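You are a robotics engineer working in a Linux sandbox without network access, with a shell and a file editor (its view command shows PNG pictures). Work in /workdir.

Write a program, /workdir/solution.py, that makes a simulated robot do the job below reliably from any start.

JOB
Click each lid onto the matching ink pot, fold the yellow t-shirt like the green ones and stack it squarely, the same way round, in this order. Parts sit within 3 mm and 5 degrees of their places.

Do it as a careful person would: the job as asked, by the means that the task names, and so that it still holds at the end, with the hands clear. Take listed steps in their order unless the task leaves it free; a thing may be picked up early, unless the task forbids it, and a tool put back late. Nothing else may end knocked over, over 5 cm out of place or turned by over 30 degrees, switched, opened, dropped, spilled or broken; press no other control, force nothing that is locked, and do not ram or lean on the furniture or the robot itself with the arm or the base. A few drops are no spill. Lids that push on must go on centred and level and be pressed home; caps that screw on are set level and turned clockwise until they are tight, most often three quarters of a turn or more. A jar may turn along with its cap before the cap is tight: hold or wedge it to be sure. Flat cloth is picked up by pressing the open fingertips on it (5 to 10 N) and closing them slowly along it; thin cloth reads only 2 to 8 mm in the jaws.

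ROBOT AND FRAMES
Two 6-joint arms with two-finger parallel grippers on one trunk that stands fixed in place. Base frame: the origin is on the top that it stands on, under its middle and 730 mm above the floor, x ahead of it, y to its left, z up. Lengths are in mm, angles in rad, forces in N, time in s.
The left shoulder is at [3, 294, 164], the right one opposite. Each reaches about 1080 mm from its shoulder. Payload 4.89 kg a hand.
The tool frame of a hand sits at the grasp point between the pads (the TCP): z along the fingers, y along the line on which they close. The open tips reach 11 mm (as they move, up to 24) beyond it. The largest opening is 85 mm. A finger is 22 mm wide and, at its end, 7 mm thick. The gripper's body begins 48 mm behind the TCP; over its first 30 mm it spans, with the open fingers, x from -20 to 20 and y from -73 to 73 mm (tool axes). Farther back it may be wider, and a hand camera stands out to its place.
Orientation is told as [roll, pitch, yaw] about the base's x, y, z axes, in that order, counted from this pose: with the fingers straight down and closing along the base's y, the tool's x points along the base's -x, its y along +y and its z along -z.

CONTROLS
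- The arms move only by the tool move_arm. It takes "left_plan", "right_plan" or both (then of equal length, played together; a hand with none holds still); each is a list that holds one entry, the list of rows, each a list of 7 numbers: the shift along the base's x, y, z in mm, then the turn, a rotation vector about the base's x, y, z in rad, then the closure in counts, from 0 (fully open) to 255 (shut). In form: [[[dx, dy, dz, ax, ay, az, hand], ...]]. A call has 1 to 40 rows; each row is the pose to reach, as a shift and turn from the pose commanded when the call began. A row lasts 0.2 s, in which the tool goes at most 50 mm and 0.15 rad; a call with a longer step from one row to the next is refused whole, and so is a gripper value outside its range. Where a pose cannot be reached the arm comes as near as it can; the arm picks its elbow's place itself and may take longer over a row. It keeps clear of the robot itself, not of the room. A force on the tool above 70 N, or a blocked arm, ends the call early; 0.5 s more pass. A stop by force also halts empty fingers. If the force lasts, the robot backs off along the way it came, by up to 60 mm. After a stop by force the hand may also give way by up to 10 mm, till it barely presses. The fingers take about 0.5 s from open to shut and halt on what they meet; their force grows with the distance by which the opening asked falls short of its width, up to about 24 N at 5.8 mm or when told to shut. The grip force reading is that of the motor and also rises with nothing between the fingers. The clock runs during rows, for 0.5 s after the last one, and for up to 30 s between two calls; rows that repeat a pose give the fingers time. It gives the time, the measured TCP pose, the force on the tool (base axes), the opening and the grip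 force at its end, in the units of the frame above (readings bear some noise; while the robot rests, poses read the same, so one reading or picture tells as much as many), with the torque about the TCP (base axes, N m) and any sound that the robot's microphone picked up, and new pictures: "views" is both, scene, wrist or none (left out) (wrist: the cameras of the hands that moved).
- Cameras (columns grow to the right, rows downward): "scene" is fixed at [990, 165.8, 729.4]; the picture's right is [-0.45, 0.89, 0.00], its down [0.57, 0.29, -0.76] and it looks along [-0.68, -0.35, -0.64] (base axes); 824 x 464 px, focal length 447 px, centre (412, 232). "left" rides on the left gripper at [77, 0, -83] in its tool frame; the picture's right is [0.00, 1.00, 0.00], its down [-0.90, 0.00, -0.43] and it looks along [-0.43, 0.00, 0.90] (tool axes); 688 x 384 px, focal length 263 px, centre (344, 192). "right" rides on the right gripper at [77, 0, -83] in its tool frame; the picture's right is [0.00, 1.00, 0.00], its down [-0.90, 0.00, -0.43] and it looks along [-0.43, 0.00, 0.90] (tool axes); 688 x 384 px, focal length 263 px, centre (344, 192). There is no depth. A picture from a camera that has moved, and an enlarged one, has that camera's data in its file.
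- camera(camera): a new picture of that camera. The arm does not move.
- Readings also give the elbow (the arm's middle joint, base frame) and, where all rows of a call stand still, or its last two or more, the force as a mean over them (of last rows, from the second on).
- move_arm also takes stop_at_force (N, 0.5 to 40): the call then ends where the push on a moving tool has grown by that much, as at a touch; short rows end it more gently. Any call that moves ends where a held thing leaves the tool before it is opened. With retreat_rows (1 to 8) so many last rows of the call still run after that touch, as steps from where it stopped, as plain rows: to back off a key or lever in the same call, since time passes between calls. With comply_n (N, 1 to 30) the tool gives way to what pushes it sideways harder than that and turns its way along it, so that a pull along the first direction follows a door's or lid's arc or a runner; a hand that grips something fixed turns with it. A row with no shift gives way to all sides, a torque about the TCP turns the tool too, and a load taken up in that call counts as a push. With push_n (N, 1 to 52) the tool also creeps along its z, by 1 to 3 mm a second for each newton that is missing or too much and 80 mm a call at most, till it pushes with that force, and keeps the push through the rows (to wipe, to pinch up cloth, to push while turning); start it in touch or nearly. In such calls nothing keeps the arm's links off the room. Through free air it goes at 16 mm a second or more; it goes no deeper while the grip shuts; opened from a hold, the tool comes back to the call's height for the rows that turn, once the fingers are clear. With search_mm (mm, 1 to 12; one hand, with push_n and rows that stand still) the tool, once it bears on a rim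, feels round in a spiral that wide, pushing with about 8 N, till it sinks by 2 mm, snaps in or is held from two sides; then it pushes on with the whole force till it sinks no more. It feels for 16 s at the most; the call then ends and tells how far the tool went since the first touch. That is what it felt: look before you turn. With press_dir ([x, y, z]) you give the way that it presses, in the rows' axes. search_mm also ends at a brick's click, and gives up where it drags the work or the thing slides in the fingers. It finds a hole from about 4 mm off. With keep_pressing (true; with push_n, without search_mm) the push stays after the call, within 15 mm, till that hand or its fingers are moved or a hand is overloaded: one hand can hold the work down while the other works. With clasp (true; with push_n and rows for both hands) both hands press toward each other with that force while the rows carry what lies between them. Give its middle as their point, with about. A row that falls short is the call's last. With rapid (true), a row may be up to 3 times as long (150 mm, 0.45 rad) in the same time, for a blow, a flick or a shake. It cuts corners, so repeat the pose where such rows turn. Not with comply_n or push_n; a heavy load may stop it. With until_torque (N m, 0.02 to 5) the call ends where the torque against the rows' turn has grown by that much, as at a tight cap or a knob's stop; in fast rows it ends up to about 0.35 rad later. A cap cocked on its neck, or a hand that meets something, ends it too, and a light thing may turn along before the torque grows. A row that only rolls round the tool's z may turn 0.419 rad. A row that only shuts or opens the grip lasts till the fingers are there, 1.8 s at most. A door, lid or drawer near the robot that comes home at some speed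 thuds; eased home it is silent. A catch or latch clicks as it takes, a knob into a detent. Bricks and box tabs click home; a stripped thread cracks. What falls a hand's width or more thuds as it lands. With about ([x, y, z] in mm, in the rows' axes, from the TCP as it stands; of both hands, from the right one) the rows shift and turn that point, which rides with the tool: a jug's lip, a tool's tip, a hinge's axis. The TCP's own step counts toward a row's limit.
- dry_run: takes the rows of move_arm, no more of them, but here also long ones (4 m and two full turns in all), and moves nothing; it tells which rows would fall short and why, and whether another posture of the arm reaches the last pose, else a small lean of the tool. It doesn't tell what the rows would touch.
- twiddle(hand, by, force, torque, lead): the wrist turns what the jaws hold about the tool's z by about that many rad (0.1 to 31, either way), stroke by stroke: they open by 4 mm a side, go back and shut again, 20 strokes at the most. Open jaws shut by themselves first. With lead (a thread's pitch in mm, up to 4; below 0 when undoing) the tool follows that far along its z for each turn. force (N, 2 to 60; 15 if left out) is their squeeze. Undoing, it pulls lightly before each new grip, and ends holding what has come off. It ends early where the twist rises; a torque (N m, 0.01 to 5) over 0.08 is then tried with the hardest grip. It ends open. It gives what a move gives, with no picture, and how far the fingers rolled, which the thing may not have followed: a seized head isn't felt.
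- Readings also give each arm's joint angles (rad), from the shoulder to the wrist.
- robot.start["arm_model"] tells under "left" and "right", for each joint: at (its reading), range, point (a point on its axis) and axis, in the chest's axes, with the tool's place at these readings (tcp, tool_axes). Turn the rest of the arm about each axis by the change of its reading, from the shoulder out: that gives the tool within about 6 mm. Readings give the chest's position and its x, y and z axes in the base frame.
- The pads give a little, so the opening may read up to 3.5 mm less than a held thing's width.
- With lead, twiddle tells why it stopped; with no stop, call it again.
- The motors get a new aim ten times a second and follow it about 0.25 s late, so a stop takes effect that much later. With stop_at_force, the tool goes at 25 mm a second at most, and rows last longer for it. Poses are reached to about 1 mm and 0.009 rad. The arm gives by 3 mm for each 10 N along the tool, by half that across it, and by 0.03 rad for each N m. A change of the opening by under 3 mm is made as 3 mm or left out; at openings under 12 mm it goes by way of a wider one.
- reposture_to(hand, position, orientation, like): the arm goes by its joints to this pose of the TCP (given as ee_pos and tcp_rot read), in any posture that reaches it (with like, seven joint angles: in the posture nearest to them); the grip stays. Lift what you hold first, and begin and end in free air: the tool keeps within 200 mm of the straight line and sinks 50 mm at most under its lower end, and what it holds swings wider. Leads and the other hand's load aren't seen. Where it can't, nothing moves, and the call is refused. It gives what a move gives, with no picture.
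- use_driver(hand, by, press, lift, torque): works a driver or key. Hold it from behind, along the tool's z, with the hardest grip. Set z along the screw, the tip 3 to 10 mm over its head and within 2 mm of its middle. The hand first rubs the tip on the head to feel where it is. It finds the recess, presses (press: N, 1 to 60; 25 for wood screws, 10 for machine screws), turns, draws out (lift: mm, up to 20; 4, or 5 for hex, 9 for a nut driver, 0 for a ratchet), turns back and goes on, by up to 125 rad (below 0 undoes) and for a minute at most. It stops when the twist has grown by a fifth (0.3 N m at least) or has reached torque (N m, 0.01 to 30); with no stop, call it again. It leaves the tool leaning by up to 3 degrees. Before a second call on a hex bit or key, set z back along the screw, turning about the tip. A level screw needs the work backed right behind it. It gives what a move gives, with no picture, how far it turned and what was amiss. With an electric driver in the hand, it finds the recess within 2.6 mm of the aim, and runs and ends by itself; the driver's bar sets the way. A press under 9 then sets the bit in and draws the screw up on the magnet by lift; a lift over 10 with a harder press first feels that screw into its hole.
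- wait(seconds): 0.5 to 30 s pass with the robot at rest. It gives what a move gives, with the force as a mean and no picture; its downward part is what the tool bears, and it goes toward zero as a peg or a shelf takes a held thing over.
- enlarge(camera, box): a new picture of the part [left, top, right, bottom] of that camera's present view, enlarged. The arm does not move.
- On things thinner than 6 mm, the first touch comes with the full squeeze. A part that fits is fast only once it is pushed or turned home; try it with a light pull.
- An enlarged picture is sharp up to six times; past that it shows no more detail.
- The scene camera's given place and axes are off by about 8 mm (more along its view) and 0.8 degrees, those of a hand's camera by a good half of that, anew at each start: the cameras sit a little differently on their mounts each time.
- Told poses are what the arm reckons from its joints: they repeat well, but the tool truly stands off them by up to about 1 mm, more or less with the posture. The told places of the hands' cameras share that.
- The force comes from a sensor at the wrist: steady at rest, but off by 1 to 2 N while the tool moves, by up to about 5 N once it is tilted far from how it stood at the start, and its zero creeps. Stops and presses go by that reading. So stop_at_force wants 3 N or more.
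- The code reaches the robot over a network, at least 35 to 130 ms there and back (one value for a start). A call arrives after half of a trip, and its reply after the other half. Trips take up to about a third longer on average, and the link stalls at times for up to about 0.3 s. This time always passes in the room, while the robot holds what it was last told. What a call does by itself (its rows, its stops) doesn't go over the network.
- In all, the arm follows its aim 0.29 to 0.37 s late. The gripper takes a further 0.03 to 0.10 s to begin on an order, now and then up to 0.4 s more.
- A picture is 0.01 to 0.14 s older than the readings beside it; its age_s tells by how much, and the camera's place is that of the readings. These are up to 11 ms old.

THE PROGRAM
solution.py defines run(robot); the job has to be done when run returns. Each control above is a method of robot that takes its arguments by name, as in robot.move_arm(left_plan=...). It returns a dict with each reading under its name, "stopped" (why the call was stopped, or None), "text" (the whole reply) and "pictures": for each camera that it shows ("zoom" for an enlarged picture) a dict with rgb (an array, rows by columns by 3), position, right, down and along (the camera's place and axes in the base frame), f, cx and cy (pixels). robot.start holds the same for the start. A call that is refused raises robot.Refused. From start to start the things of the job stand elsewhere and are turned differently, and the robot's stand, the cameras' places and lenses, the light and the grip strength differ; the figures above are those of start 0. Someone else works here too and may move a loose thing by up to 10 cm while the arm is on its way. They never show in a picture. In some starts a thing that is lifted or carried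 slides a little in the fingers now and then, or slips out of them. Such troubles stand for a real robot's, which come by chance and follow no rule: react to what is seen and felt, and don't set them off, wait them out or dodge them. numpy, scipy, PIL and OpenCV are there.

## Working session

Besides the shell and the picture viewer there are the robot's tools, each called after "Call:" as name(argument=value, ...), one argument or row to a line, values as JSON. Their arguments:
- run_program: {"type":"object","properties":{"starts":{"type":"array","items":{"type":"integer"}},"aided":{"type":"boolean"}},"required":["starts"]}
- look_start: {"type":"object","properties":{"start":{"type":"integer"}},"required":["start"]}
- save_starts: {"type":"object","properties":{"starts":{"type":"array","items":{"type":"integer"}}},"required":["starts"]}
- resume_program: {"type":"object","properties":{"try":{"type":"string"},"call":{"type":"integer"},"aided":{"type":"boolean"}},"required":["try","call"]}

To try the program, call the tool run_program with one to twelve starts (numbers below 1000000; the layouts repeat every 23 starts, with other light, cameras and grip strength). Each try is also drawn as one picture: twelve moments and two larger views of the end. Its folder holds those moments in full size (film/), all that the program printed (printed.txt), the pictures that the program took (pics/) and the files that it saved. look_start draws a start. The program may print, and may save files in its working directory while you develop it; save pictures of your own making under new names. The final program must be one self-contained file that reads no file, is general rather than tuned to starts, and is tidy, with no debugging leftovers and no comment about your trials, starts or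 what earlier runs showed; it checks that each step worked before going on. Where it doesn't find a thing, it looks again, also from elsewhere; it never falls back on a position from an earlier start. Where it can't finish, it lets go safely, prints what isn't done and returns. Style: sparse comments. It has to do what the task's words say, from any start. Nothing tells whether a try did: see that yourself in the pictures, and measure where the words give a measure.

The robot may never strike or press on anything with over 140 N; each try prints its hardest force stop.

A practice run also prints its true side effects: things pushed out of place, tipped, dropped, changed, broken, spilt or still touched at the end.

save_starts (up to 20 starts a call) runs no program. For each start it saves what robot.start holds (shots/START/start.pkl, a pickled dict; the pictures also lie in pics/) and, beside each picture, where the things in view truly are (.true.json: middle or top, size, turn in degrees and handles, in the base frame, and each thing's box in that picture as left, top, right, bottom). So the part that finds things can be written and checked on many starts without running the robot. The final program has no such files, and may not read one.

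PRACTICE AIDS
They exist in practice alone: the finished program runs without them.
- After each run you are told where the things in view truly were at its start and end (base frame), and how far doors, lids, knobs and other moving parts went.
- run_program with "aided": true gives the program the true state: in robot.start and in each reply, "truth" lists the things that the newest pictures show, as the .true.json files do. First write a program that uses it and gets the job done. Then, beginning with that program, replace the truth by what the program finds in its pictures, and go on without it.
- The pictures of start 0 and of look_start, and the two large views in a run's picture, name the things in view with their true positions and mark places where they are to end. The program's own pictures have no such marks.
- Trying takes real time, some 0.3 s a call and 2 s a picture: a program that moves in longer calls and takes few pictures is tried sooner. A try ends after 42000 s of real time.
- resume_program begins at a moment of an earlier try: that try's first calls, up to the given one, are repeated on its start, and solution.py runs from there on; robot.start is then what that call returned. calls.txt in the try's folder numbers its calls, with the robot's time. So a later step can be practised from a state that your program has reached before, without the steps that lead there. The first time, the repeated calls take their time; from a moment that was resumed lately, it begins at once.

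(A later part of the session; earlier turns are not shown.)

View /workdir/tmp/a.png

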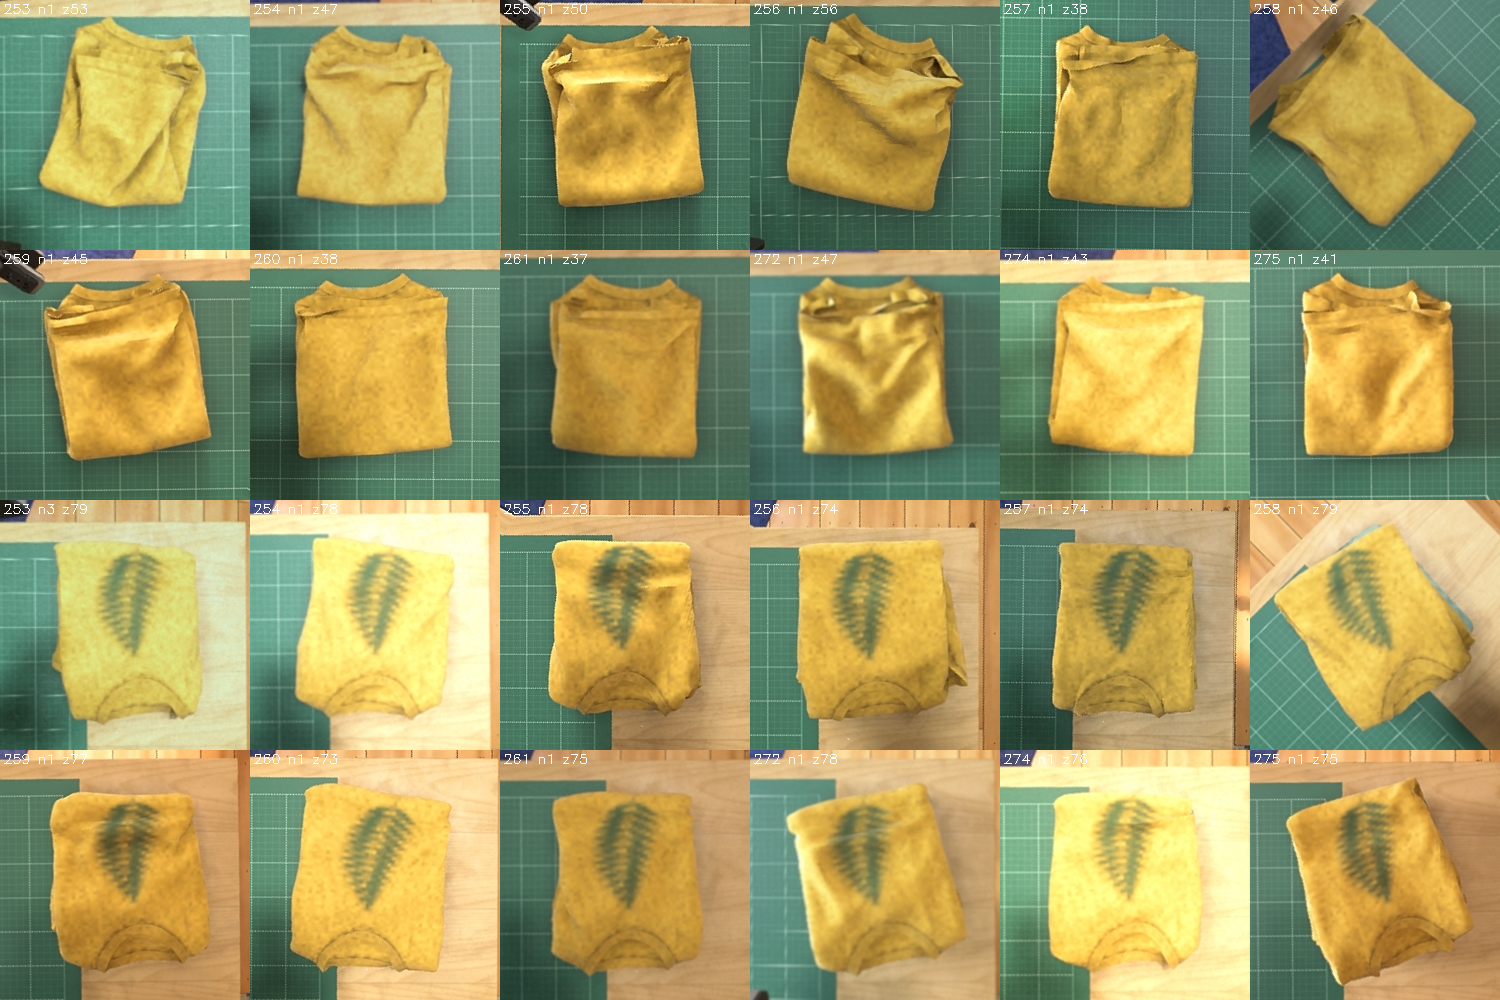

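```bash
cd /workdir && sed -n 1,148p src/d_see.py; ls runs/056_start253/*home*; cat tmp/mv.py | head -30; cat tmp/c4.py | head -40
```

```text
# ---------------------------------------------------------------- seeing cloth

CELL = 2.0


def read(grid, image, points):
    """The values, at some points, of a map that lies on a level grid."""
    cells = np.moveaxis((np.asarray(points)[..., :2] - grid[0, 0, :2]) / CELL, -1, 0)
    return ndimage.map_coordinates(image, cells.reshape(2, -1), order=1, mode="nearest").reshape(cells.shape[1:])


class Patch:
    """A region of the table, as a mask over a level grid."""

    def __init__(self, mask, grid, rgb, seen):
        self.grid, self.rgb = grid, rgb
        self.mask = mask  # dev
        self.cut = CELL * (ndimage.binary_dilation(mask) & ~mask & ~ndimage.binary_erosion(seen)).sum()
        self.points = grid[mask]
        self.area = len(self.points) * CELL ** 2  # dev
        self.middle = self.points.mean(0)
        cells = max(cv2.findContours(mask.astype(np.uint8), cv2.RETR_EXTERNAL, cv2.CHAIN_APPROX_NONE)[0], key=len)[:, 0]
        self.outline = grid[cells[:, 1], cells[:, 0]]
        self.depths = CELL * (ndimage.distance_transform_edt(mask) - ndimage.distance_transform_edt(~mask))

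    def depth(self, points):
        """How far points lie inside the outline."""
        return read(self.grid, self.depths, points)

    def outward(self, point):
        return unit(at(point - self.points[norm((self.points - point)[:, :2]) < 40].mean(0), 0))

    def tips(self, radius=36.0):
        """The corners and lobes of the outline, as (tip, outward direction, how far it stands out)."""
        near = norm(self.outline[:, None] - self.points[None, ::3]) < radius
        inward = (near @ self.points[::3]) / near.sum(1)[:, None] - self.outline
        sharp = ndimage.gaussian_filter1d(0.5 - near.sum(1) * 3 * CELL ** 2 / (np.pi * radius ** 2), 2, mode="wrap")
        peaks = np.flatnonzero((sharp == ndimage.maximum_filter1d(sharp, 25, mode="wrap")) & (sharp > 0.09))
        return [(self.outline[k], -unit(inward[k]), sharp[k]) for k in peaks]


def likely_pairs(patch, tips, held):
    """Pairs of tips, first those that look like true corners and bring in one far from the edge that was held last."""
    def merit(pair):
        ends, span = np.array([tip[0] for tip in pair]), norm(pair[0][0] - pair[1][0])
        hem = 270 < span < 335 and np.abs(patch.depth(np.linspace(*ends, 12))).max() < 16
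        score = 300 * (pair[0][2] + pair[1][2]) + 80 * hem
        if held:
            score += 0.5 * np.abs((ends - held[0]) @ np.cross(Z, unit(held[0] - held[1]))).max()
            score += 60 * (norm(ends[:, None] - held).min() < 70)
        return score

    pairs = [pair for pair in combinations(tips, 2) if 200 < norm(pair[0][0] - pair[1][0]) < 490]
    return sorted(pairs, key=merit, reverse=True)


def blob(mask, seed, size=3):
    """The part of a mask that hangs together with a cell, without threads and holes."""
    labels = ndimage.label(cv2.morphologyEx(mask.astype(np.uint8), cv2.MORPH_OPEN, np.ones((size, size))))[0]
    return ndimage.binary_fill_holes((labels == labels[seed]) & (labels > 0))


def from_above(pic, middle, half, z):
    """A picture laid on a level grid: the grid, its colours, their logarithms, and where it is seen."""
    grid = plan_grid(middle, (half, half), CELL, z)
    pixels = project(pic, grid)
    rgb = sample(pic["rgb"], pixels)
    logs = np.moveaxis(np.log(cv2.GaussianBlur(rgb.astype(np.float32), None, 0.7) + 8), -1, 0)
    seen = inside(pic, pixels, 1)
    if "robot" in pic:
        seen &= sample(pic["robot"], pixels) == 0
    return grid, rgb, logs, seen


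def find_shirt(pic, middle, half=480, z=5.0, folded=False):
    """The yellow shirt in a picture, or None; when it is folded, its print may reach its edge."""
    grid, rgb, (r, g, b), seen = from_above(pic, middle, half, z)
    glare = np.minimum(0.56 + (rgb @ [0, 1, -0.78] - 116) / 70, 0.9)
    yellow = np.where(rgb[..., 0] > 246, glare, g - b - 1.2 * np.abs(r - g - 0.15)) * seen
    broad = cv2.GaussianBlur(np.clip(yellow, 0.25, 1), None, 9)
    seed = np.unravel_index(broad.argmax(), broad.shape)
    if broad[seed] < 0.5:
        return None
    mask = yellow > 0.66 * np.median(yellow[broad > 0.85 * broad[seed]])
    mask = blob(cv2.morphologyEx(mask.astype(np.uint8), cv2.MORPH_CLOSE, np.ones((3, 3))), seed)
    if folded:
        disc = cv2.getStructuringElement(cv2.MORPH_ELLIPSE, (41, 41))
        mask = blob(cv2.morphologyEx(mask.astype(np.uint8), cv2.MORPH_CLOSE, disc), seed)
    return Patch(mask, grid, rgb, seen) if mask.sum() * CELL ** 2 > 12000 else None


def rectangle(points):
    """The smallest rectangle round some points: its middle, the direction of its long side, its length and width."""
    middle, size, angle = cv2.minAreaRect(points[:, :2].astype(np.float32))
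    return at(middle, 0), np.radians(angle + 90 * (size[1] > size[0])), max(size), min(size)


def find_mat(pic, middle=(480, -230), half=560):
    """The green cutting mat in a picture, or None."""
    grid, rgb, (r, g, b), seen = from_above(pic, middle, half, 0.0)
    green = cv2.medianBlur(np.minimum(g - r, 3 * (g - b) + 0.3).astype(np.float32), 5) * seen
    broad = cv2.GaussianBlur(np.clip(green, 0, 1), None, 25)
    seed = np.unravel_index(broad.argmax(), broad.shape)
    mask = blob(green > 0.55 * broad[seed], seed, 7)
    return Patch(mask, grid, rgb, seen) if broad[seed] > 0.2 and mask.sum() * CELL ** 2 > 90000 else None


def find_edges(pic, axes, near):
    """The far edges of the mat, which is about so far along some axes, and of the table: direction and distances."""
    best = (-1.0,)
    for skew in np.arange(-0.05, 0.051, 0.005):
        lie = Lie(axes.spot(0, near), axes.angle + skew)
        across, ahead = np.meshgrid(np.arange(-250, 251, 4.0), np.arange(-45, 126, 1.0))
        pixels = project(pic, lie.spot(across, ahead))
        seen = inside(pic, pixels, 2) & (sample(pic["robot"], pixels) == 0)
        change = ndimage.gaussian_filter(np.log(sample(pic["rgb"], pixels) + 8.0), (1.5, 3, 0), (1, 0, 0))
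        mat, step = ((np.minimum(x, 0.05) * seen).sum(1) / np.maximum(seen.sum(1), 30)
                     for x in (np.maximum(change[..., 0] - change[..., 1], 0), norm(change)))
        k = mat[:90].argmax()
        j = k + 11 + step[k + 11:k + 75].argmax()
        best = max(best, (mat[k] + step[j], lie.angle, near + ahead[k, 0], near + ahead[j, 0]))
    return best[1:]


def best_match(read, depth, step, middle, reach, angles):
    """How well a shape, given as the depth inside it on a grid, can fit a map, and the axes at the grid's middle."""
    inner, outer = (depth > 0) & (depth < 28), (depth < 0) & (depth > -28)
    weights = (inner / inner.sum() - outer / outer.sum()).astype(np.float32)
    (rows, columns), more = np.array(depth.shape) // 2, int(reach / step)
    down, across = step * np.mgrid[-rows - more:rows + more + 1, -columns - more:columns + more + 1]
    found = []
    for angle in angles:
        grid = Lie(middle, angle).spot(across, down)
        match = cv2.matchTemplate(read(grid).astype(np.float32), weights, cv2.TM_CCORR)
        row, column = np.unravel_index(match.argmax(), match.shape)
        found.append((match.max(), Lie(grid[row + rows, column + columns], angle)))
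    return max(found, key=lambda fit: fit[0])


def outside(across, down, width, length):
    """How far points lie outside an oblong about the origin."""
    u, v = np.abs(across) - width / 2, np.abs(down) - length / 2
    return np.hypot(np.maximum(u, 0), np.maximum(v, 0)) + np.minimum(np.maximum(u, v), 0)


class Pile:
runs/056_start253/v_26home.pkl
runs/056_start253/v_27home.pkl
runs/056_start253/v_28home.pkl
import sys, pickle; sys.path.insert(0,'/workdir')
from lib import *
def plan(f, mid, half=170, z=10, marks=(), cell=0.7):
    pic,t = pickle.load(open(f,'rb'))
    g = plan_grid(mid,(half,half),cell,z)
    im = np.ascontiguousarray(sample(pic['rgb'],project(pic,g)).astype(np.uint8))
    for m in marks:
        c=(np.array(m[:2])-g[0,0,:2])/cell
        cv2.circle(im,(int(c[1]),int(c[0])),4,(255,0,0),-1)
    return np.ascontiguousarray(im[::-1,::-1,::-1])
if __name__=='__main__':
    d='/workdir/runs/035_start25/'
    m=[(544.5,-249),(545,-98.4)]
    cv2.imwrite('a.png',np.hstack([plan(d+'v_07half.pkl',(630,-175),marks=m),plan(d+'v_11end.pkl',(630,-175),marks=m),plan(d+'p_09.pkl',(604,-399),z=42,marks=[(604,-399)])]))
    for f in ('p_08','p_09'):
        pic,t=pickle.load(open(d+f+'.pkl','rb')); print(pic['position'])
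from c1 import *
import time
def loadpk(f):
    pic,T=pickle.load(open(f,'rb'))
    pic=corrected({a:(np.array(b) if isinstance(b,list) else b) for a,b in pic.items()},np.zeros(8))
    return pic,([x for x in (T if isinstance(T,list) else [T]) if x and 'yellow' in x['name']] or [None])[0]
def draw(P,half=170,k=2,marks=(),centre=None):
    im=np.ascontiguousarray(P.rgb[...,::-1]); im=cv2.resize(im,None,fx=k,fy=k,interpolation=cv2.INTER_CUBIC)
    px=lambda p: tuple((((np.array(p)[:2]-P.grid[0,0,:2])/CELL+.5)*k)[::-1].astype(int).tolist())
    for p in P.outline[::3]: cv2.circle(im,px(p),0,(255,255,255),-1)
    for p,d,s in P.tips(): cv2.line(im,px(p),px(p+d*s*100),(0,0,255),1)
    for p in marks: cv2.circle(im,px(p),2,(255,0,0),-1)
    n=int(2*half/CELL*k)
    return cv2.getRectSubPix(im,(n,n),tuple(map(float,px(P.middle if centre is None else centre))))[::-1,::-1].copy()
if __name__=='__main__':
    ims=[]
    for s in (1,2,4,12,8,13,17,19):
        pic,t=loadpk('/workdir/runs/008_start%d/v0.pkl'%s); t0=time.time()
        P=find_shirt(pic,t['centre']); ims.append(draw(P,marks=t['own_corners']))
        print(s,P.area,P.middle-t['centre'],[round(x[2],2) for x in P.tips()],round(time.time()-t0,2))
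    cv2.imwrite('a.png',np.vstack([np.hstack(ims[:4]),np.hstack(ims[4:])]))
```

```bash
cd /workdir; ls src tmp | head -150; wc -l src/*.py; grep -n "spot(4.5" src/*.py; cat clean.sh build.sh
```

```text
src:
a_geo.py
b_ink.py
body.py
c_lids.py
core.py
d_see.py
dev.py
e1.py
e2.py
e3.py
e4.py
e5.py
e6.py
e7.py
e_hands.py
f_shirt.py
g_job.py
h_run.py
kin.py
l1.py
l2.py
l3.py
l4.py
l5.py
l6.py
vis.py
x1.py
x10.py
x11.py
x12.py
x13.py
x14.py
x15.py
x16.py
x2.py
x3.py
x4.py
x5.py
x6.py
x7.py
x8.py
x9.py
xdev.py

tmp:
a.png
a26.png
b.png
b204.png
b211.png
bd.py
bg.py
bt.py
bv.py
c1.py
c2.py
c3.py
c4.py
cal.pkl
cal12.pkl
cal13.pkl
cal15.pkl
cal17.pkl
clean.py
clean_before.py
clip.py
cov.py
d1.py
en.py
ends_053.txt
ex.py
fa.py
fe.py
fit.py
fit2.py
fm.py
fp.py
ft.py
gp.py
grid.py
h1.py
h2.py
h3.py
h4.py
h5.py
h6.py
h7.py
km.py
lay.py
layouts.pkl
lg.sh
lint.py
m.png
m0.png
m1.png
m1.txt
m2.png
m2.txt
m3.png
mf.py
mk.py
mock.py
ms.py
mv.py
o.py
o1.txt
o2.txt
pc.py
pc2.py
pf.py
pk.py
pl.py
pole.py
pr.py
pr2.py
pv.py
res.sh
rewrap.py
sc.py
seq.py
sf.py
sig.py
sm.py
sq.py
st.py
t1.py
t10.py
t11.py
t12.py
t2.py
t3.py
t4.py
t5.py
t6.py
t7.py
t8.py
t9.py
tn.py
top.py
tp.py
tz.py
un.py
y2.py
yk.py
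yk0.pkl
yk1.pkl
zz.py
   476 src/a_geo.py
   201 src/b_ink.py
    30 src/body.py
   420 src/c_lids.py
   105 src/core.py
   368 src/d_see.py
    55 src/dev.py
    17 src/e1.py
    14 src/e2.py
    20 src/e3.py
    23 src/e4.py
    13 src/e5.py
    68 src/e6.py
    21 src/e7.py
   238 src/e_hands.py
   169 src/f_shirt.py
   613 src/g_job.py
    37 src/h_run.py
    53 src/kin.py
    33 src/l1.py
    35 src/l2.py
    25 src/l3.py
     3 src/l4.py
    52 src/l5.py
    25 src/l6.py
    17 src/vis.py
    54 src/x1.py
    14 src/x10.py
     4 src/x11.py
     5 src/x12.py
    13 src/x13.py
    20 src/x14.py
    18 src/x15.py
    11 src/x16.py
    68 src/x2.py
    96 src/x3.py
    36 src/x4.py
    44 src/x5.py
    16 src/x6.py
    46 src/x7.py
    73 src/x8.py
    21 src/x9.py
    56 src/xdev.py
  3726 total
src/g_job.py:491:        goal = Lie(pile.lie.spot(4.5, 5 - length / 2) + shift, pile.lie.angle)
#!/bin/bash
cd /workdir
cat src/a_geo.py src/b_ink.py src/c_lids.py src/d_see.py src/e_hands.py src/f_shirt.py src/g_job.py src/h_run.py | grep -v '# dev$' > ${1:-solution.py}
python -c "import ast,sys;ast.parse(open('${1:-solution.py}').read())"
wc ${1:-solution.py}
#!/bin/bash
cd /workdir
cat src/a_geo.py src/b_ink.py src/c_lids.py src/d_see.py src/e_hands.py $(ls src/f_*.py src/g_*.py src/h_*.py 2>/dev/null) > lib.py
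cat lib.py src/dev.py "$@" > solution.py
echo "def say(*a): print(*a)" >> lib.py
python -m pyflakes solution.py 2>/dev/null
python -c "import ast;ast.parse(open('/workdir/solution.py').read())"
```

```bash
cd /workdir; cat src/d_see.py; cat tmp/c4.py
```

```text
# ---------------------------------------------------------------- seeing cloth

CELL = 2.0


def read(grid, image, points):
    """The values, at some points, of a map that lies on a level grid."""
    cells = np.moveaxis((np.asarray(points)[..., :2] - grid[0, 0, :2]) / CELL, -1, 0)
    return ndimage.map_coordinates(image, cells.reshape(2, -1), order=1, mode="nearest").reshape(cells.shape[1:])


class Patch:
    """A region of the table, as a mask over a level grid."""

    def __init__(self, mask, grid, rgb, seen):
        self.grid, self.rgb = grid, rgb
        self.mask = mask  # dev
        self.cut = CELL * (ndimage.binary_dilation(mask) & ~mask & ~ndimage.binary_erosion(seen)).sum()
        self.points = grid[mask]
        self.area = len(self.points) * CELL ** 2  # dev
        self.middle = self.points.mean(0)
        cells = max(cv2.findContours(mask.astype(np.uint8), cv2.RETR_EXTERNAL, cv2.CHAIN_APPROX_NONE)[0], key=len)[:, 0]
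        self.outline = grid[cells[:, 1], cells[:, 0]]
        self.depths = CELL * (ndimage.distance_transform_edt(mask) - ndimage.distance_transform_edt(~mask))

    def depth(self, points):
        """How far points lie inside the outline."""
        return read(self.grid, self.depths, points)

    def outward(self, point):
        return unit(at(point - self.points[norm((self.points - point)[:, :2]) < 40].mean(0), 0))

    def tips(self, radius=36.0):
        """The corners and lobes of the outline, as (tip, outward direction, how far it stands out)."""
        near = norm(self.outline[:, None] - self.points[None, ::3]) < radius
        inward = (near @ self.points[::3]) / near.sum(1)[:, None] - self.outline
        sharp = ndimage.gaussian_filter1d(0.5 - near.sum(1) * 3 * CELL ** 2 / (np.pi * radius ** 2), 2, mode="wrap")
        peaks = np.flatnonzero((sharp == ndimage.maximum_filter1d(sharp, 25, mode="wrap")) & (sharp > 0.09))
        return [(self.outline[k], -unit(inward[k]), sharp[k]) for k in peaks]


def likely_pairs(patch, tips, held):
    """Pairs of tips, first those that look like true corners and bring in one far from the edge that was held last."""
    def merit(pair):
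        ends, span = np.array([tip[0] for tip in pair]), norm(pair[0][0] - pair[1][0])
        hem = 270 < span < 335 and np.abs(patch.depth(np.linspace(*ends, 12))).max() < 16
        score = 300 * (pair[0][2] + pair[1][2]) + 80 * hem
        if held:
            score += 0.5 * np.abs((ends - held[0]) @ np.cross(Z, unit(held[0] - held[1]))).max()
            score += 60 * (norm(ends[:, None] - held).min() < 70)
        return score

    pairs = [pair for pair in combinations(tips, 2) if 200 < norm(pair[0][0] - pair[1][0]) < 490]
    return sorted(pairs, key=merit, reverse=True)


def blob(mask, seed, size=3):
    """The part of a mask that hangs together with a cell, without threads and holes."""
    labels = ndimage.label(cv2.morphologyEx(mask.astype(np.uint8), cv2.MORPH_OPEN, np.ones((size, size))))[0]
    return ndimage.binary_fill_holes((labels == labels[seed]) & (labels > 0))


def from_above(pic, middle, half, z):
    """A picture laid on a level grid: the grid, its colours, their logarithms, and where it is seen."""
    grid = plan_grid(middle, (half, half), CELL, z)
    pixels = project(pic, grid)
    rgb = sample(pic["rgb"], pixels)
    logs = np.moveaxis(np.log(cv2.GaussianBlur(rgb.astype(np.float32), None, 0.7) + 8), -1, 0)
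    seen = inside(pic, pixels, 1)
    if "robot" in pic:
        seen &= sample(pic["robot"], pixels) == 0
    return grid, rgb, logs, seen


def find_shirt(pic, middle, half=480, z=5.0, folded=False):
    """The yellow shirt in a picture, or None; when it is folded, its print may reach its edge."""
    grid, rgb, (r, g, b), seen = from_above(pic, middle, half, z)
    glare = np.minimum(0.56 + (rgb @ [0, 1, -0.78] - 116) / 70, 0.9)
    yellow = np.where(rgb[..., 0] > 246, glare, g - b - 1.2 * np.abs(r - g - 0.15)) * seen
    broad = cv2.GaussianBlur(np.clip(yellow, 0.25, 1), None, 9)
    seed = np.unravel_index(broad.argmax(), broad.shape)
    if broad[seed] < 0.5:
        return None
    mask = yellow > 0.66 * np.median(yellow[broad > 0.85 * broad[seed]])
    mask = blob(cv2.morphologyEx(mask.astype(np.uint8), cv2.MORPH_CLOSE, np.ones((3, 3))), seed)
    if folded:
        disc = cv2.getStructuringElement(cv2.MORPH_ELLIPSE, (41, 41))
        mask = blob(cv2.morphologyEx(mask.astype(np.uint8), cv2.MORPH_CLOSE, disc), seed)
    return Patch(mask, grid, rgb, seen) if mask.sum() * CELL ** 2 > 12000 else None


def rectangle(points):
    """The smallest rectangle round some points: its middle, the direction of its long side, its length and width."""
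    middle, size, angle = cv2.minAreaRect(points[:, :2].astype(np.float32))
    return at(middle, 0), np.radians(angle + 90 * (size[1] > size[0])), max(size), min(size)


def find_mat(pic, middle=(480, -230), half=560):
    """The green cutting mat in a picture, or None."""
    grid, rgb, (r, g, b), seen = from_above(pic, middle, half, 0.0)
    green = cv2.medianBlur(np.minimum(g - r, 3 * (g - b) + 0.3).astype(np.float32), 5) * seen
    broad = cv2.GaussianBlur(np.clip(green, 0, 1), None, 25)
    seed = np.unravel_index(broad.argmax(), broad.shape)
    mask = blob(green > 0.55 * broad[seed], seed, 7)
    return Patch(mask, grid, rgb, seen) if broad[seed] > 0.2 and mask.sum() * CELL ** 2 > 90000 else None


def find_edges(pic, axes, near):
    """The far edges of the mat, which is about so far along some axes, and of the table: direction and distances."""
    best = (-1.0,)
    for skew in np.arange(-0.05, 0.051, 0.005):
        lie = Lie(axes.spot(0, near), axes.angle + skew)
        across, ahead = np.meshgrid(np.arange(-250, 251, 4.0), np.arange(-45, 126, 1.0))
        pixels = project(pic, lie.spot(across, ahead))
        seen = inside(pic, pixels, 2) & (sample(pic["robot"], pixels) == 0)
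        change = ndimage.gaussian_filter(np.log(sample(pic["rgb"], pixels) + 8.0), (1.5, 3, 0), (1, 0, 0))
        mat, step = ((np.minimum(x, 0.05) * seen).sum(1) / np.maximum(seen.sum(1), 30)
                     for x in (np.maximum(change[..., 0] - change[..., 1], 0), norm(change)))
        k = mat[:90].argmax()
        j = k + 11 + step[k + 11:k + 75].argmax()
        best = max(best, (mat[k] + step[j], lie.angle, near + ahead[k, 0], near + ahead[j, 0]))
    return best[1:]


def best_match(read, depth, step, middle, reach, angles):
    """How well a shape, given as the depth inside it on a grid, can fit a map, and the axes at the grid's middle."""
    inner, outer = (depth > 0) & (depth < 28), (depth < 0) & (depth > -28)
    weights = (inner / inner.sum() - outer / outer.sum()).astype(np.float32)
    (rows, columns), more = np.array(depth.shape) // 2, int(reach / step)
    down, across = step * np.mgrid[-rows - more:rows + more + 1, -columns - more:columns + more + 1]
    found = []
    for angle in angles:
        grid = Lie(middle, angle).spot(across, down)
        match = cv2.matchTemplate(read(grid).astype(np.float32), weights, cv2.TM_CCORR)
        row, column = np.unravel_index(match.argmax(), match.shape)
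        found.append((match.max(), Lie(grid[row + rows, column + columns], angle)))
    return max(found, key=lambda fit: fit[0])


def outside(across, down, width, length):
    """How far points lie outside an oblong about the origin."""
    u, v = np.abs(across) - width / 2, np.abs(down) - length / 2
    return np.hypot(np.maximum(u, 0), np.maximum(v, 0)) + np.minimum(np.maximum(u, v), 0)


class Pile:
    """The folded shirts, with axes from their middle toward their fold."""
    width, length, top = 186.0, 224.0, 42.0

    def __init__(self, lie):
        self.lie = lie

    def distance(self, points):
        return outside(*self.lie.local(points), self.width, self.length)

    def face(self, toward):
        """From its middle to the foot of the side that is pushed to slide it in a direction."""
        return 5 * Z - ((self.length if abs(toward @ self.lie.down) > 0.7 else self.width) / 2 + 6) * toward


def find_pile(pic, middle):
    """The pile of pale green shirts in a picture: how well it shows, from 0 to 1, and its axes."""
    grid, _, (r, g, b), seen = from_above(pic, middle, 400, Pile.top)
    colours = np.dstack([cv2.medianBlur(g - r, 3), cv2.medianBlur(r - b, 3)])
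    own, lie = np.array([0.16, 0.0]), Lie(middle, 0.0)
    searches = (((0.13, 0.19), 6, 260, np.arange(30) * np.pi / 30), (0.11, 3, 60, np.arange(60) * np.pi / 60),
                (0.11, 1, 6, np.arange(-5, 6) * 0.008))
    for leeway, step, reach, turns in searches:
        like = np.where(seen, np.clip(2 - 1.5 * (np.abs(colours - own) / leeway).max(-1), 0, 1), 0.5)
        down, across = np.mgrid[-132:133:step, -120:121:step]
        depth = -outside(across, down - 7, 181, 206)
        fit, lie = best_match(partial(read, grid, like), depth, step, lie.neck, reach, lie.angle + turns)
        on = Pile(lie).distance(grid) < -20
        own = np.median(colours[on], 0)
        if ((colours[on][:, 0] > own[0] + 0.08) * lie.local(grid[on])[1]).sum() < 0:
            lie = Lie(lie.spot(0, 14), lie.angle + np.pi)
    return fit, lie


def extent(values, where, at_about):
    """The least and the greatest of the values that lie nearest to some line."""
    off = np.abs(where - at_about)
    near = values[off < off.min() + 3]
    return near.min(), near.max()


def centred(cells, lie, rows):
    """Axes turned and shifted onto the middle line of some rows of cells, and the width of these."""
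    across, down = lie.local(cells)
    sides = np.array([extent(across, down, row) for row in rows])
    slope, offset, *_ = theilslopes(sides.mean(1), rows, method="joint")
    return Lie(lie.spot(offset, 0.0), lie.angle + np.arctan(slope)), np.median(np.diff(sides)) + CELL


def box_of(patch, lie):
    """The axes at the upper end, the length and the width of an oblong that lies roughly along some axes."""
    cells = patch.points * [1, 1, 0]
    for _ in range(2):
        down = lie.local(cells)[1]
        lie, width = centred(cells, lie, np.linspace(down.min() + 45, down.max() - 35, 12))
    across, down = lie.local(patch.outline * [1, 1, 0])
    upper = down[np.abs(across) < 60].min() - CELL / 2
    lower = np.median(down[(np.abs(across) < 70) & (down > down.max() - 40)]) + CELL / 2
    return Lie(lie.spot(0, upper), lie.angle), lower - upper, width


def corners_of(patch, lie):
    """Across and down along some axes, the two lower corners of an oblong."""
    across, down = lie.local(patch.points * [1, 1, 0])
    corners = {}
    for s in (1, -1):
        side, end = np.percentile(s * across, 99), down.max()
        for _ in range(2):
            end = np.median([extent(down, s * across, side - u)[1] for u in (10, 16, 22)])
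            side = np.median([extent(s * across, down, end - u)[1] for u in (15, 25, 35)])
        corners[s] = (s * (side + CELL / 2), end + CELL / 2)
    return corners


def bulge_of(patch, lie):
    """What sticks out most at a long side of an oblong: by how much, its outermost point, and the way in."""
    lie, length, _ = box_of(patch, lie)
    across, down = lie.local(patch.points * [1, 1, 0])
    rows, found = np.arange(22, length - 20, 4.0), []
    for s in (1, -1):
        side = np.array([extent(s * across, down, row)[1] for row in rows]) + CELL / 2
        out = side - np.percentile(side, 35)
        k = ndimage.uniform_filter1d(out, 5).argmax()
        found.append((out.max(), lie.spot(s * side.max(), rows[k]), -s * lie.left))
    return max(found, key=lambda bulge: bulge[0])


SHAPE = np.array([(44, -8), (130, 32), (228, 115), (180, 185), (158, 172), (160, 435)], float)
CUFF, HEM = SHAPE[2], SHAPE[5]
NECK = np.array([(0, 13), (24, 10), (48, -8), (62, 3), (130, 36)], float)


class Lie:
    """A shirt's own axes: across from its middle line, and down from its neck toward its hem."""

    def __init__(self, neck, angle):
        self.neck, self.angle, self.down, self.left = at(neck, 0), angle, level(angle), level(angle + np.pi / 2)

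    def spot(self, across, down):
        return self.neck + np.multiply.outer(across, self.left) + np.multiply.outer(down, self.down)

    def local(self, points):
        return (points - self.neck) @ self.left, (points - self.neck) @ self.down


def neck_of(cells, lie):
    """Where neck and shoulders fit the upper edge of some cells, across and down, and how much of them is missing."""
    across, down = lie.local(cells)
    columns = np.arange(-170, 171, 4.0)
    edge = np.array([extent(down, across, u)[0] for u in columns])
    fits = []
    for middle in range(-50, 51, 2):
        near = np.abs(columns - middle) < 116
        rest = edge[near] - np.interp(np.abs(columns[near] - middle), *NECK.T)
        rest -= np.clip(np.polyfit(columns[near], rest, 1)[0], -0.1, 0.1) * (columns[near] - middle)
        top = np.median(rest)
        fits.append((np.abs(rest - top).mean(), middle, top, np.percentile(rest - top, 95)))
    return min(fits)[1:]


def collar_of(shirt, lie):
    """The middle of the bowed seam at the collar's front, near the start of some axes; None if it does not show."""
    light = np.log(shirt.rgb[..., 1] + 8.0)
    seam = np.sqrt(np.clip(ndimage.grey_closing(light, 4) - light, 0, 0.15)) * (shirt.depths > 5)
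    middles = lie.spot(*np.mgrid[-70:71:2.0, -20:51:2.0].reshape(2, -1))
    bow = np.array([level(lie.angle + a) for a in np.linspace(-1.15, 1.15, 40)])
    on, beside = (read(shirt.grid, seam, middles[:, None] + radius * bow) for radius in (54, 61))
    match = (on - beside).mean(1)
    say('collar', match.max())  # dev
    return middles[match.argmax()] if match.max() > 0.11 else None


def marks_of(shirt, lie):
    """On each side, the outermost points of a shirt's upper part and of its lower end."""
    edge = shirt.outline * [1, 1, 0]
    across, down = lie.local(edge)
    return ({s: edge[np.argmax(s * across - 0.25 * down - 999 * (down > 250))] for s in (1, -1)},
            {s: edge[np.argmax(s * across + down - 999 * (s * across > HEM[0] + 30))] for s in (1, -1)})


def yoke_of(shirt):
    """How well the shoulders with both sleeves fit an outline, and the shirt's axes by them."""
    down, across = np.mgrid[-48:209:4.0, -272:273:4.0]
    shape = np.vstack([NECK[0], SHAPE, SHAPE[::-1] * [-1, 1]]).astype(np.float32)
    depth = np.vectorize(lambda *point: cv2.pointPolygonTest(shape, point, True))(across, down)
    angles = np.arange(72) * np.pi / 36
    fit, lie = best_match(lambda points: shirt.depth(points) > 0, depth, 4, shirt.middle, 220, angles)
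    return fit, Lie(lie.spot(0, -80), lie.angle)


def trunk_of(shirt):
    """How well the hem with the sides above it fits an outline, and the shirt's axes by them."""
    across, up = np.meshgrid(np.arange(-196, 197, 4.0), np.arange(-36, 181, 4.0))
    depth = np.minimum(HEM[0] - 3 - np.abs(across), up)
    inner, outer = (depth > 2) & (depth < 30), depth < -6
    template = (inner / inner.sum() - outer / outer.sum()).astype(np.float32)
    x, y = np.meshgrid(np.arange(-360, 361, 4.0), np.arange(-360, 361, 4.0))
    found = []
    for angle in np.arange(90) * np.pi / 45:
        grid = Lie(shirt.middle, angle).spot(x, -y)
        match = cv2.matchTemplate((shirt.depth(grid) > 0).astype(np.float32), template, cv2.TM_CCORR)
        row, column = np.unravel_index(match.argmax(), match.shape)
        found.append((match.max(), Lie(grid[row + 9, column + 49] - HEM[1] * level(angle), angle)))
    return max(found, key=lambda fit: fit[0])


class Body:
    """What an outline tells of the shirt: whether and where hem and cuffs show, and how much length is missing."""

    def __init__(self, shirt):
        fit, lie = trunk_of(shirt)
        cells = shirt.points * [1, 1, 0]
        self.shirt, self.short, self.rough = shirt, np.inf, np.inf
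        self.fit = fit  # dev
        if fit > 0.76:
            lie = centred(cells, lie, np.linspace(235, 385, 10))[0]
            across, down = lie.local(cells)
            hem = np.median([extent(down, across, u)[1] for u in range(-125, 126, 50)])
            lie = Lie(lie.spot(0, hem - HEM[1]), lie.angle)
            middle, self.short, self.rough = neck_of(cells, lie)
            if self.flat():
                neck = lie.spot(middle, self.short)
                lie = Lie(neck, heading(lie.spot(0, HEM[1]) - neck))
        self.mark(lie, fit > 0.76)
        self.has_hem = fit > (0.86 if self.has_cuffs else 0.9 if self.rough < 7 else 0.945)
        if not (self.has_hem or self.has_cuffs):
            fit, lie = yoke_of(shirt)
            self.mark(lie, fit > 0.67)
        r, g, _ = np.log(shirt.rgb[shirt.depths > 8] + 8.0).T
        ink = (g - r > np.median(g - r) + 0.07) & (r < np.median(r) - 0.2)
        self.shows_print = CELL ** 2 * ink.sum() >= 400
        self.print = CELL ** 2 * ink.sum()  # dev

    def mark(self, lie, sure):
        self.lie, (self.cuff, self.hem) = lie, marks_of(self.shirt, lie)
        self.wings = [s * lie.local(cuff)[0] for s, cuff in self.cuff.items()]
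        self.has_cuffs = sure and min(self.wings) > 185

    def flat(self, lenience=6):
        return self.short < 21 + 3 * lenience and self.rough < 9 + lenience


FINGER = np.array([(215, 228), (254, 228), (254, 275), (225, 358), (180, 384),
                   (0, 384), (0, 365), (40, 332), (125, 315), (170, 270)])


def robot_pixels(arms, camera, pic):
    """The pixels of a camera's whole picture that show the robot."""
    mask = np.zeros(pic["rgb"].shape[:2], np.uint8)
    if camera in HANDS:
        cv2.fillPoly(mask, [FINGER.astype(np.int32), ([688, 0] + [-1, 1] * FINGER).astype(np.int32)], 1)
    bodies = [part(limbs(h, arms.angles(h))[2], slice(0, 7 if h == camera else None)) for h in HANDS]
    for first, second, radii in [(a[0], b[0], r) for a, b, r in bodies] + [MAST]:
        for a, b, radius in zip(first, second, radii):
            for centre in np.linspace(a, b, int(norm(b - a) / 15) + 2):
                ray = unit(centre - pic["position"])
                u = unit(np.cross(ray, pic["right"] + 0.3 * pic["down"]))
                rim = centre + 1.1 * radius * (RING[::6, :2] @ [u, np.cross(ray, u)])
                if ((rim - pic["position"]) @ pic["along"]).min() > 15:
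                    cv2.fillConvexPoly(mask, project(pic, rim).astype(np.int32), 1)
    return mask
from c1 import *
import time
def loadpk(f):
    pic,T=pickle.load(open(f,'rb'))
    pic=corrected({a:(np.array(b) if isinstance(b,list) else b) for a,b in pic.items()},np.zeros(8))
    return pic,([x for x in (T if isinstance(T,list) else [T]) if x and 'yellow' in x['name']] or [None])[0]
def draw(P,half=170,k=2,marks=(),centre=None):
    im=np.ascontiguousarray(P.rgb[...,::-1]); im=cv2.resize(im,None,fx=k,fy=k,interpolation=cv2.INTER_CUBIC)
    px=lambda p: tuple((((np.array(p)[:2]-P.grid[0,0,:2])/CELL+.5)*k)[::-1].astype(int).tolist())
    for p in P.outline[::3]: cv2.circle(im,px(p),0,(255,255,255),-1)
    for p,d,s in P.tips(): cv2.line(im,px(p),px(p+d*s*100),(0,0,255),1)
    for p in marks: cv2.circle(im,px(p),2,(255,0,0),-1)
    n=int(2*half/CELL*k)
    return cv2.getRectSubPix(im,(n,n),tuple(map(float,px(P.middle if centre is None else centre))))[::-1,::-1].copy()
if __name__=='__main__':
    ims=[]
    for s in (1,2,4,12,8,13,17,19):
        pic,t=loadpk('/workdir/runs/008_start%d/v0.pkl'%s); t0=time.time()
        P=find_shirt(pic,t['centre']); ims.append(draw(P,marks=t['own_corners']))
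        print(s,P.area,P.middle-t['centre'],[round(x[2],2) for x in P.tips()],round(time.time()-t0,2))
    cv2.imwrite('a.png',np.vstack([np.hstack(ims[:4]),np.hstack(ims[4:])]))
```

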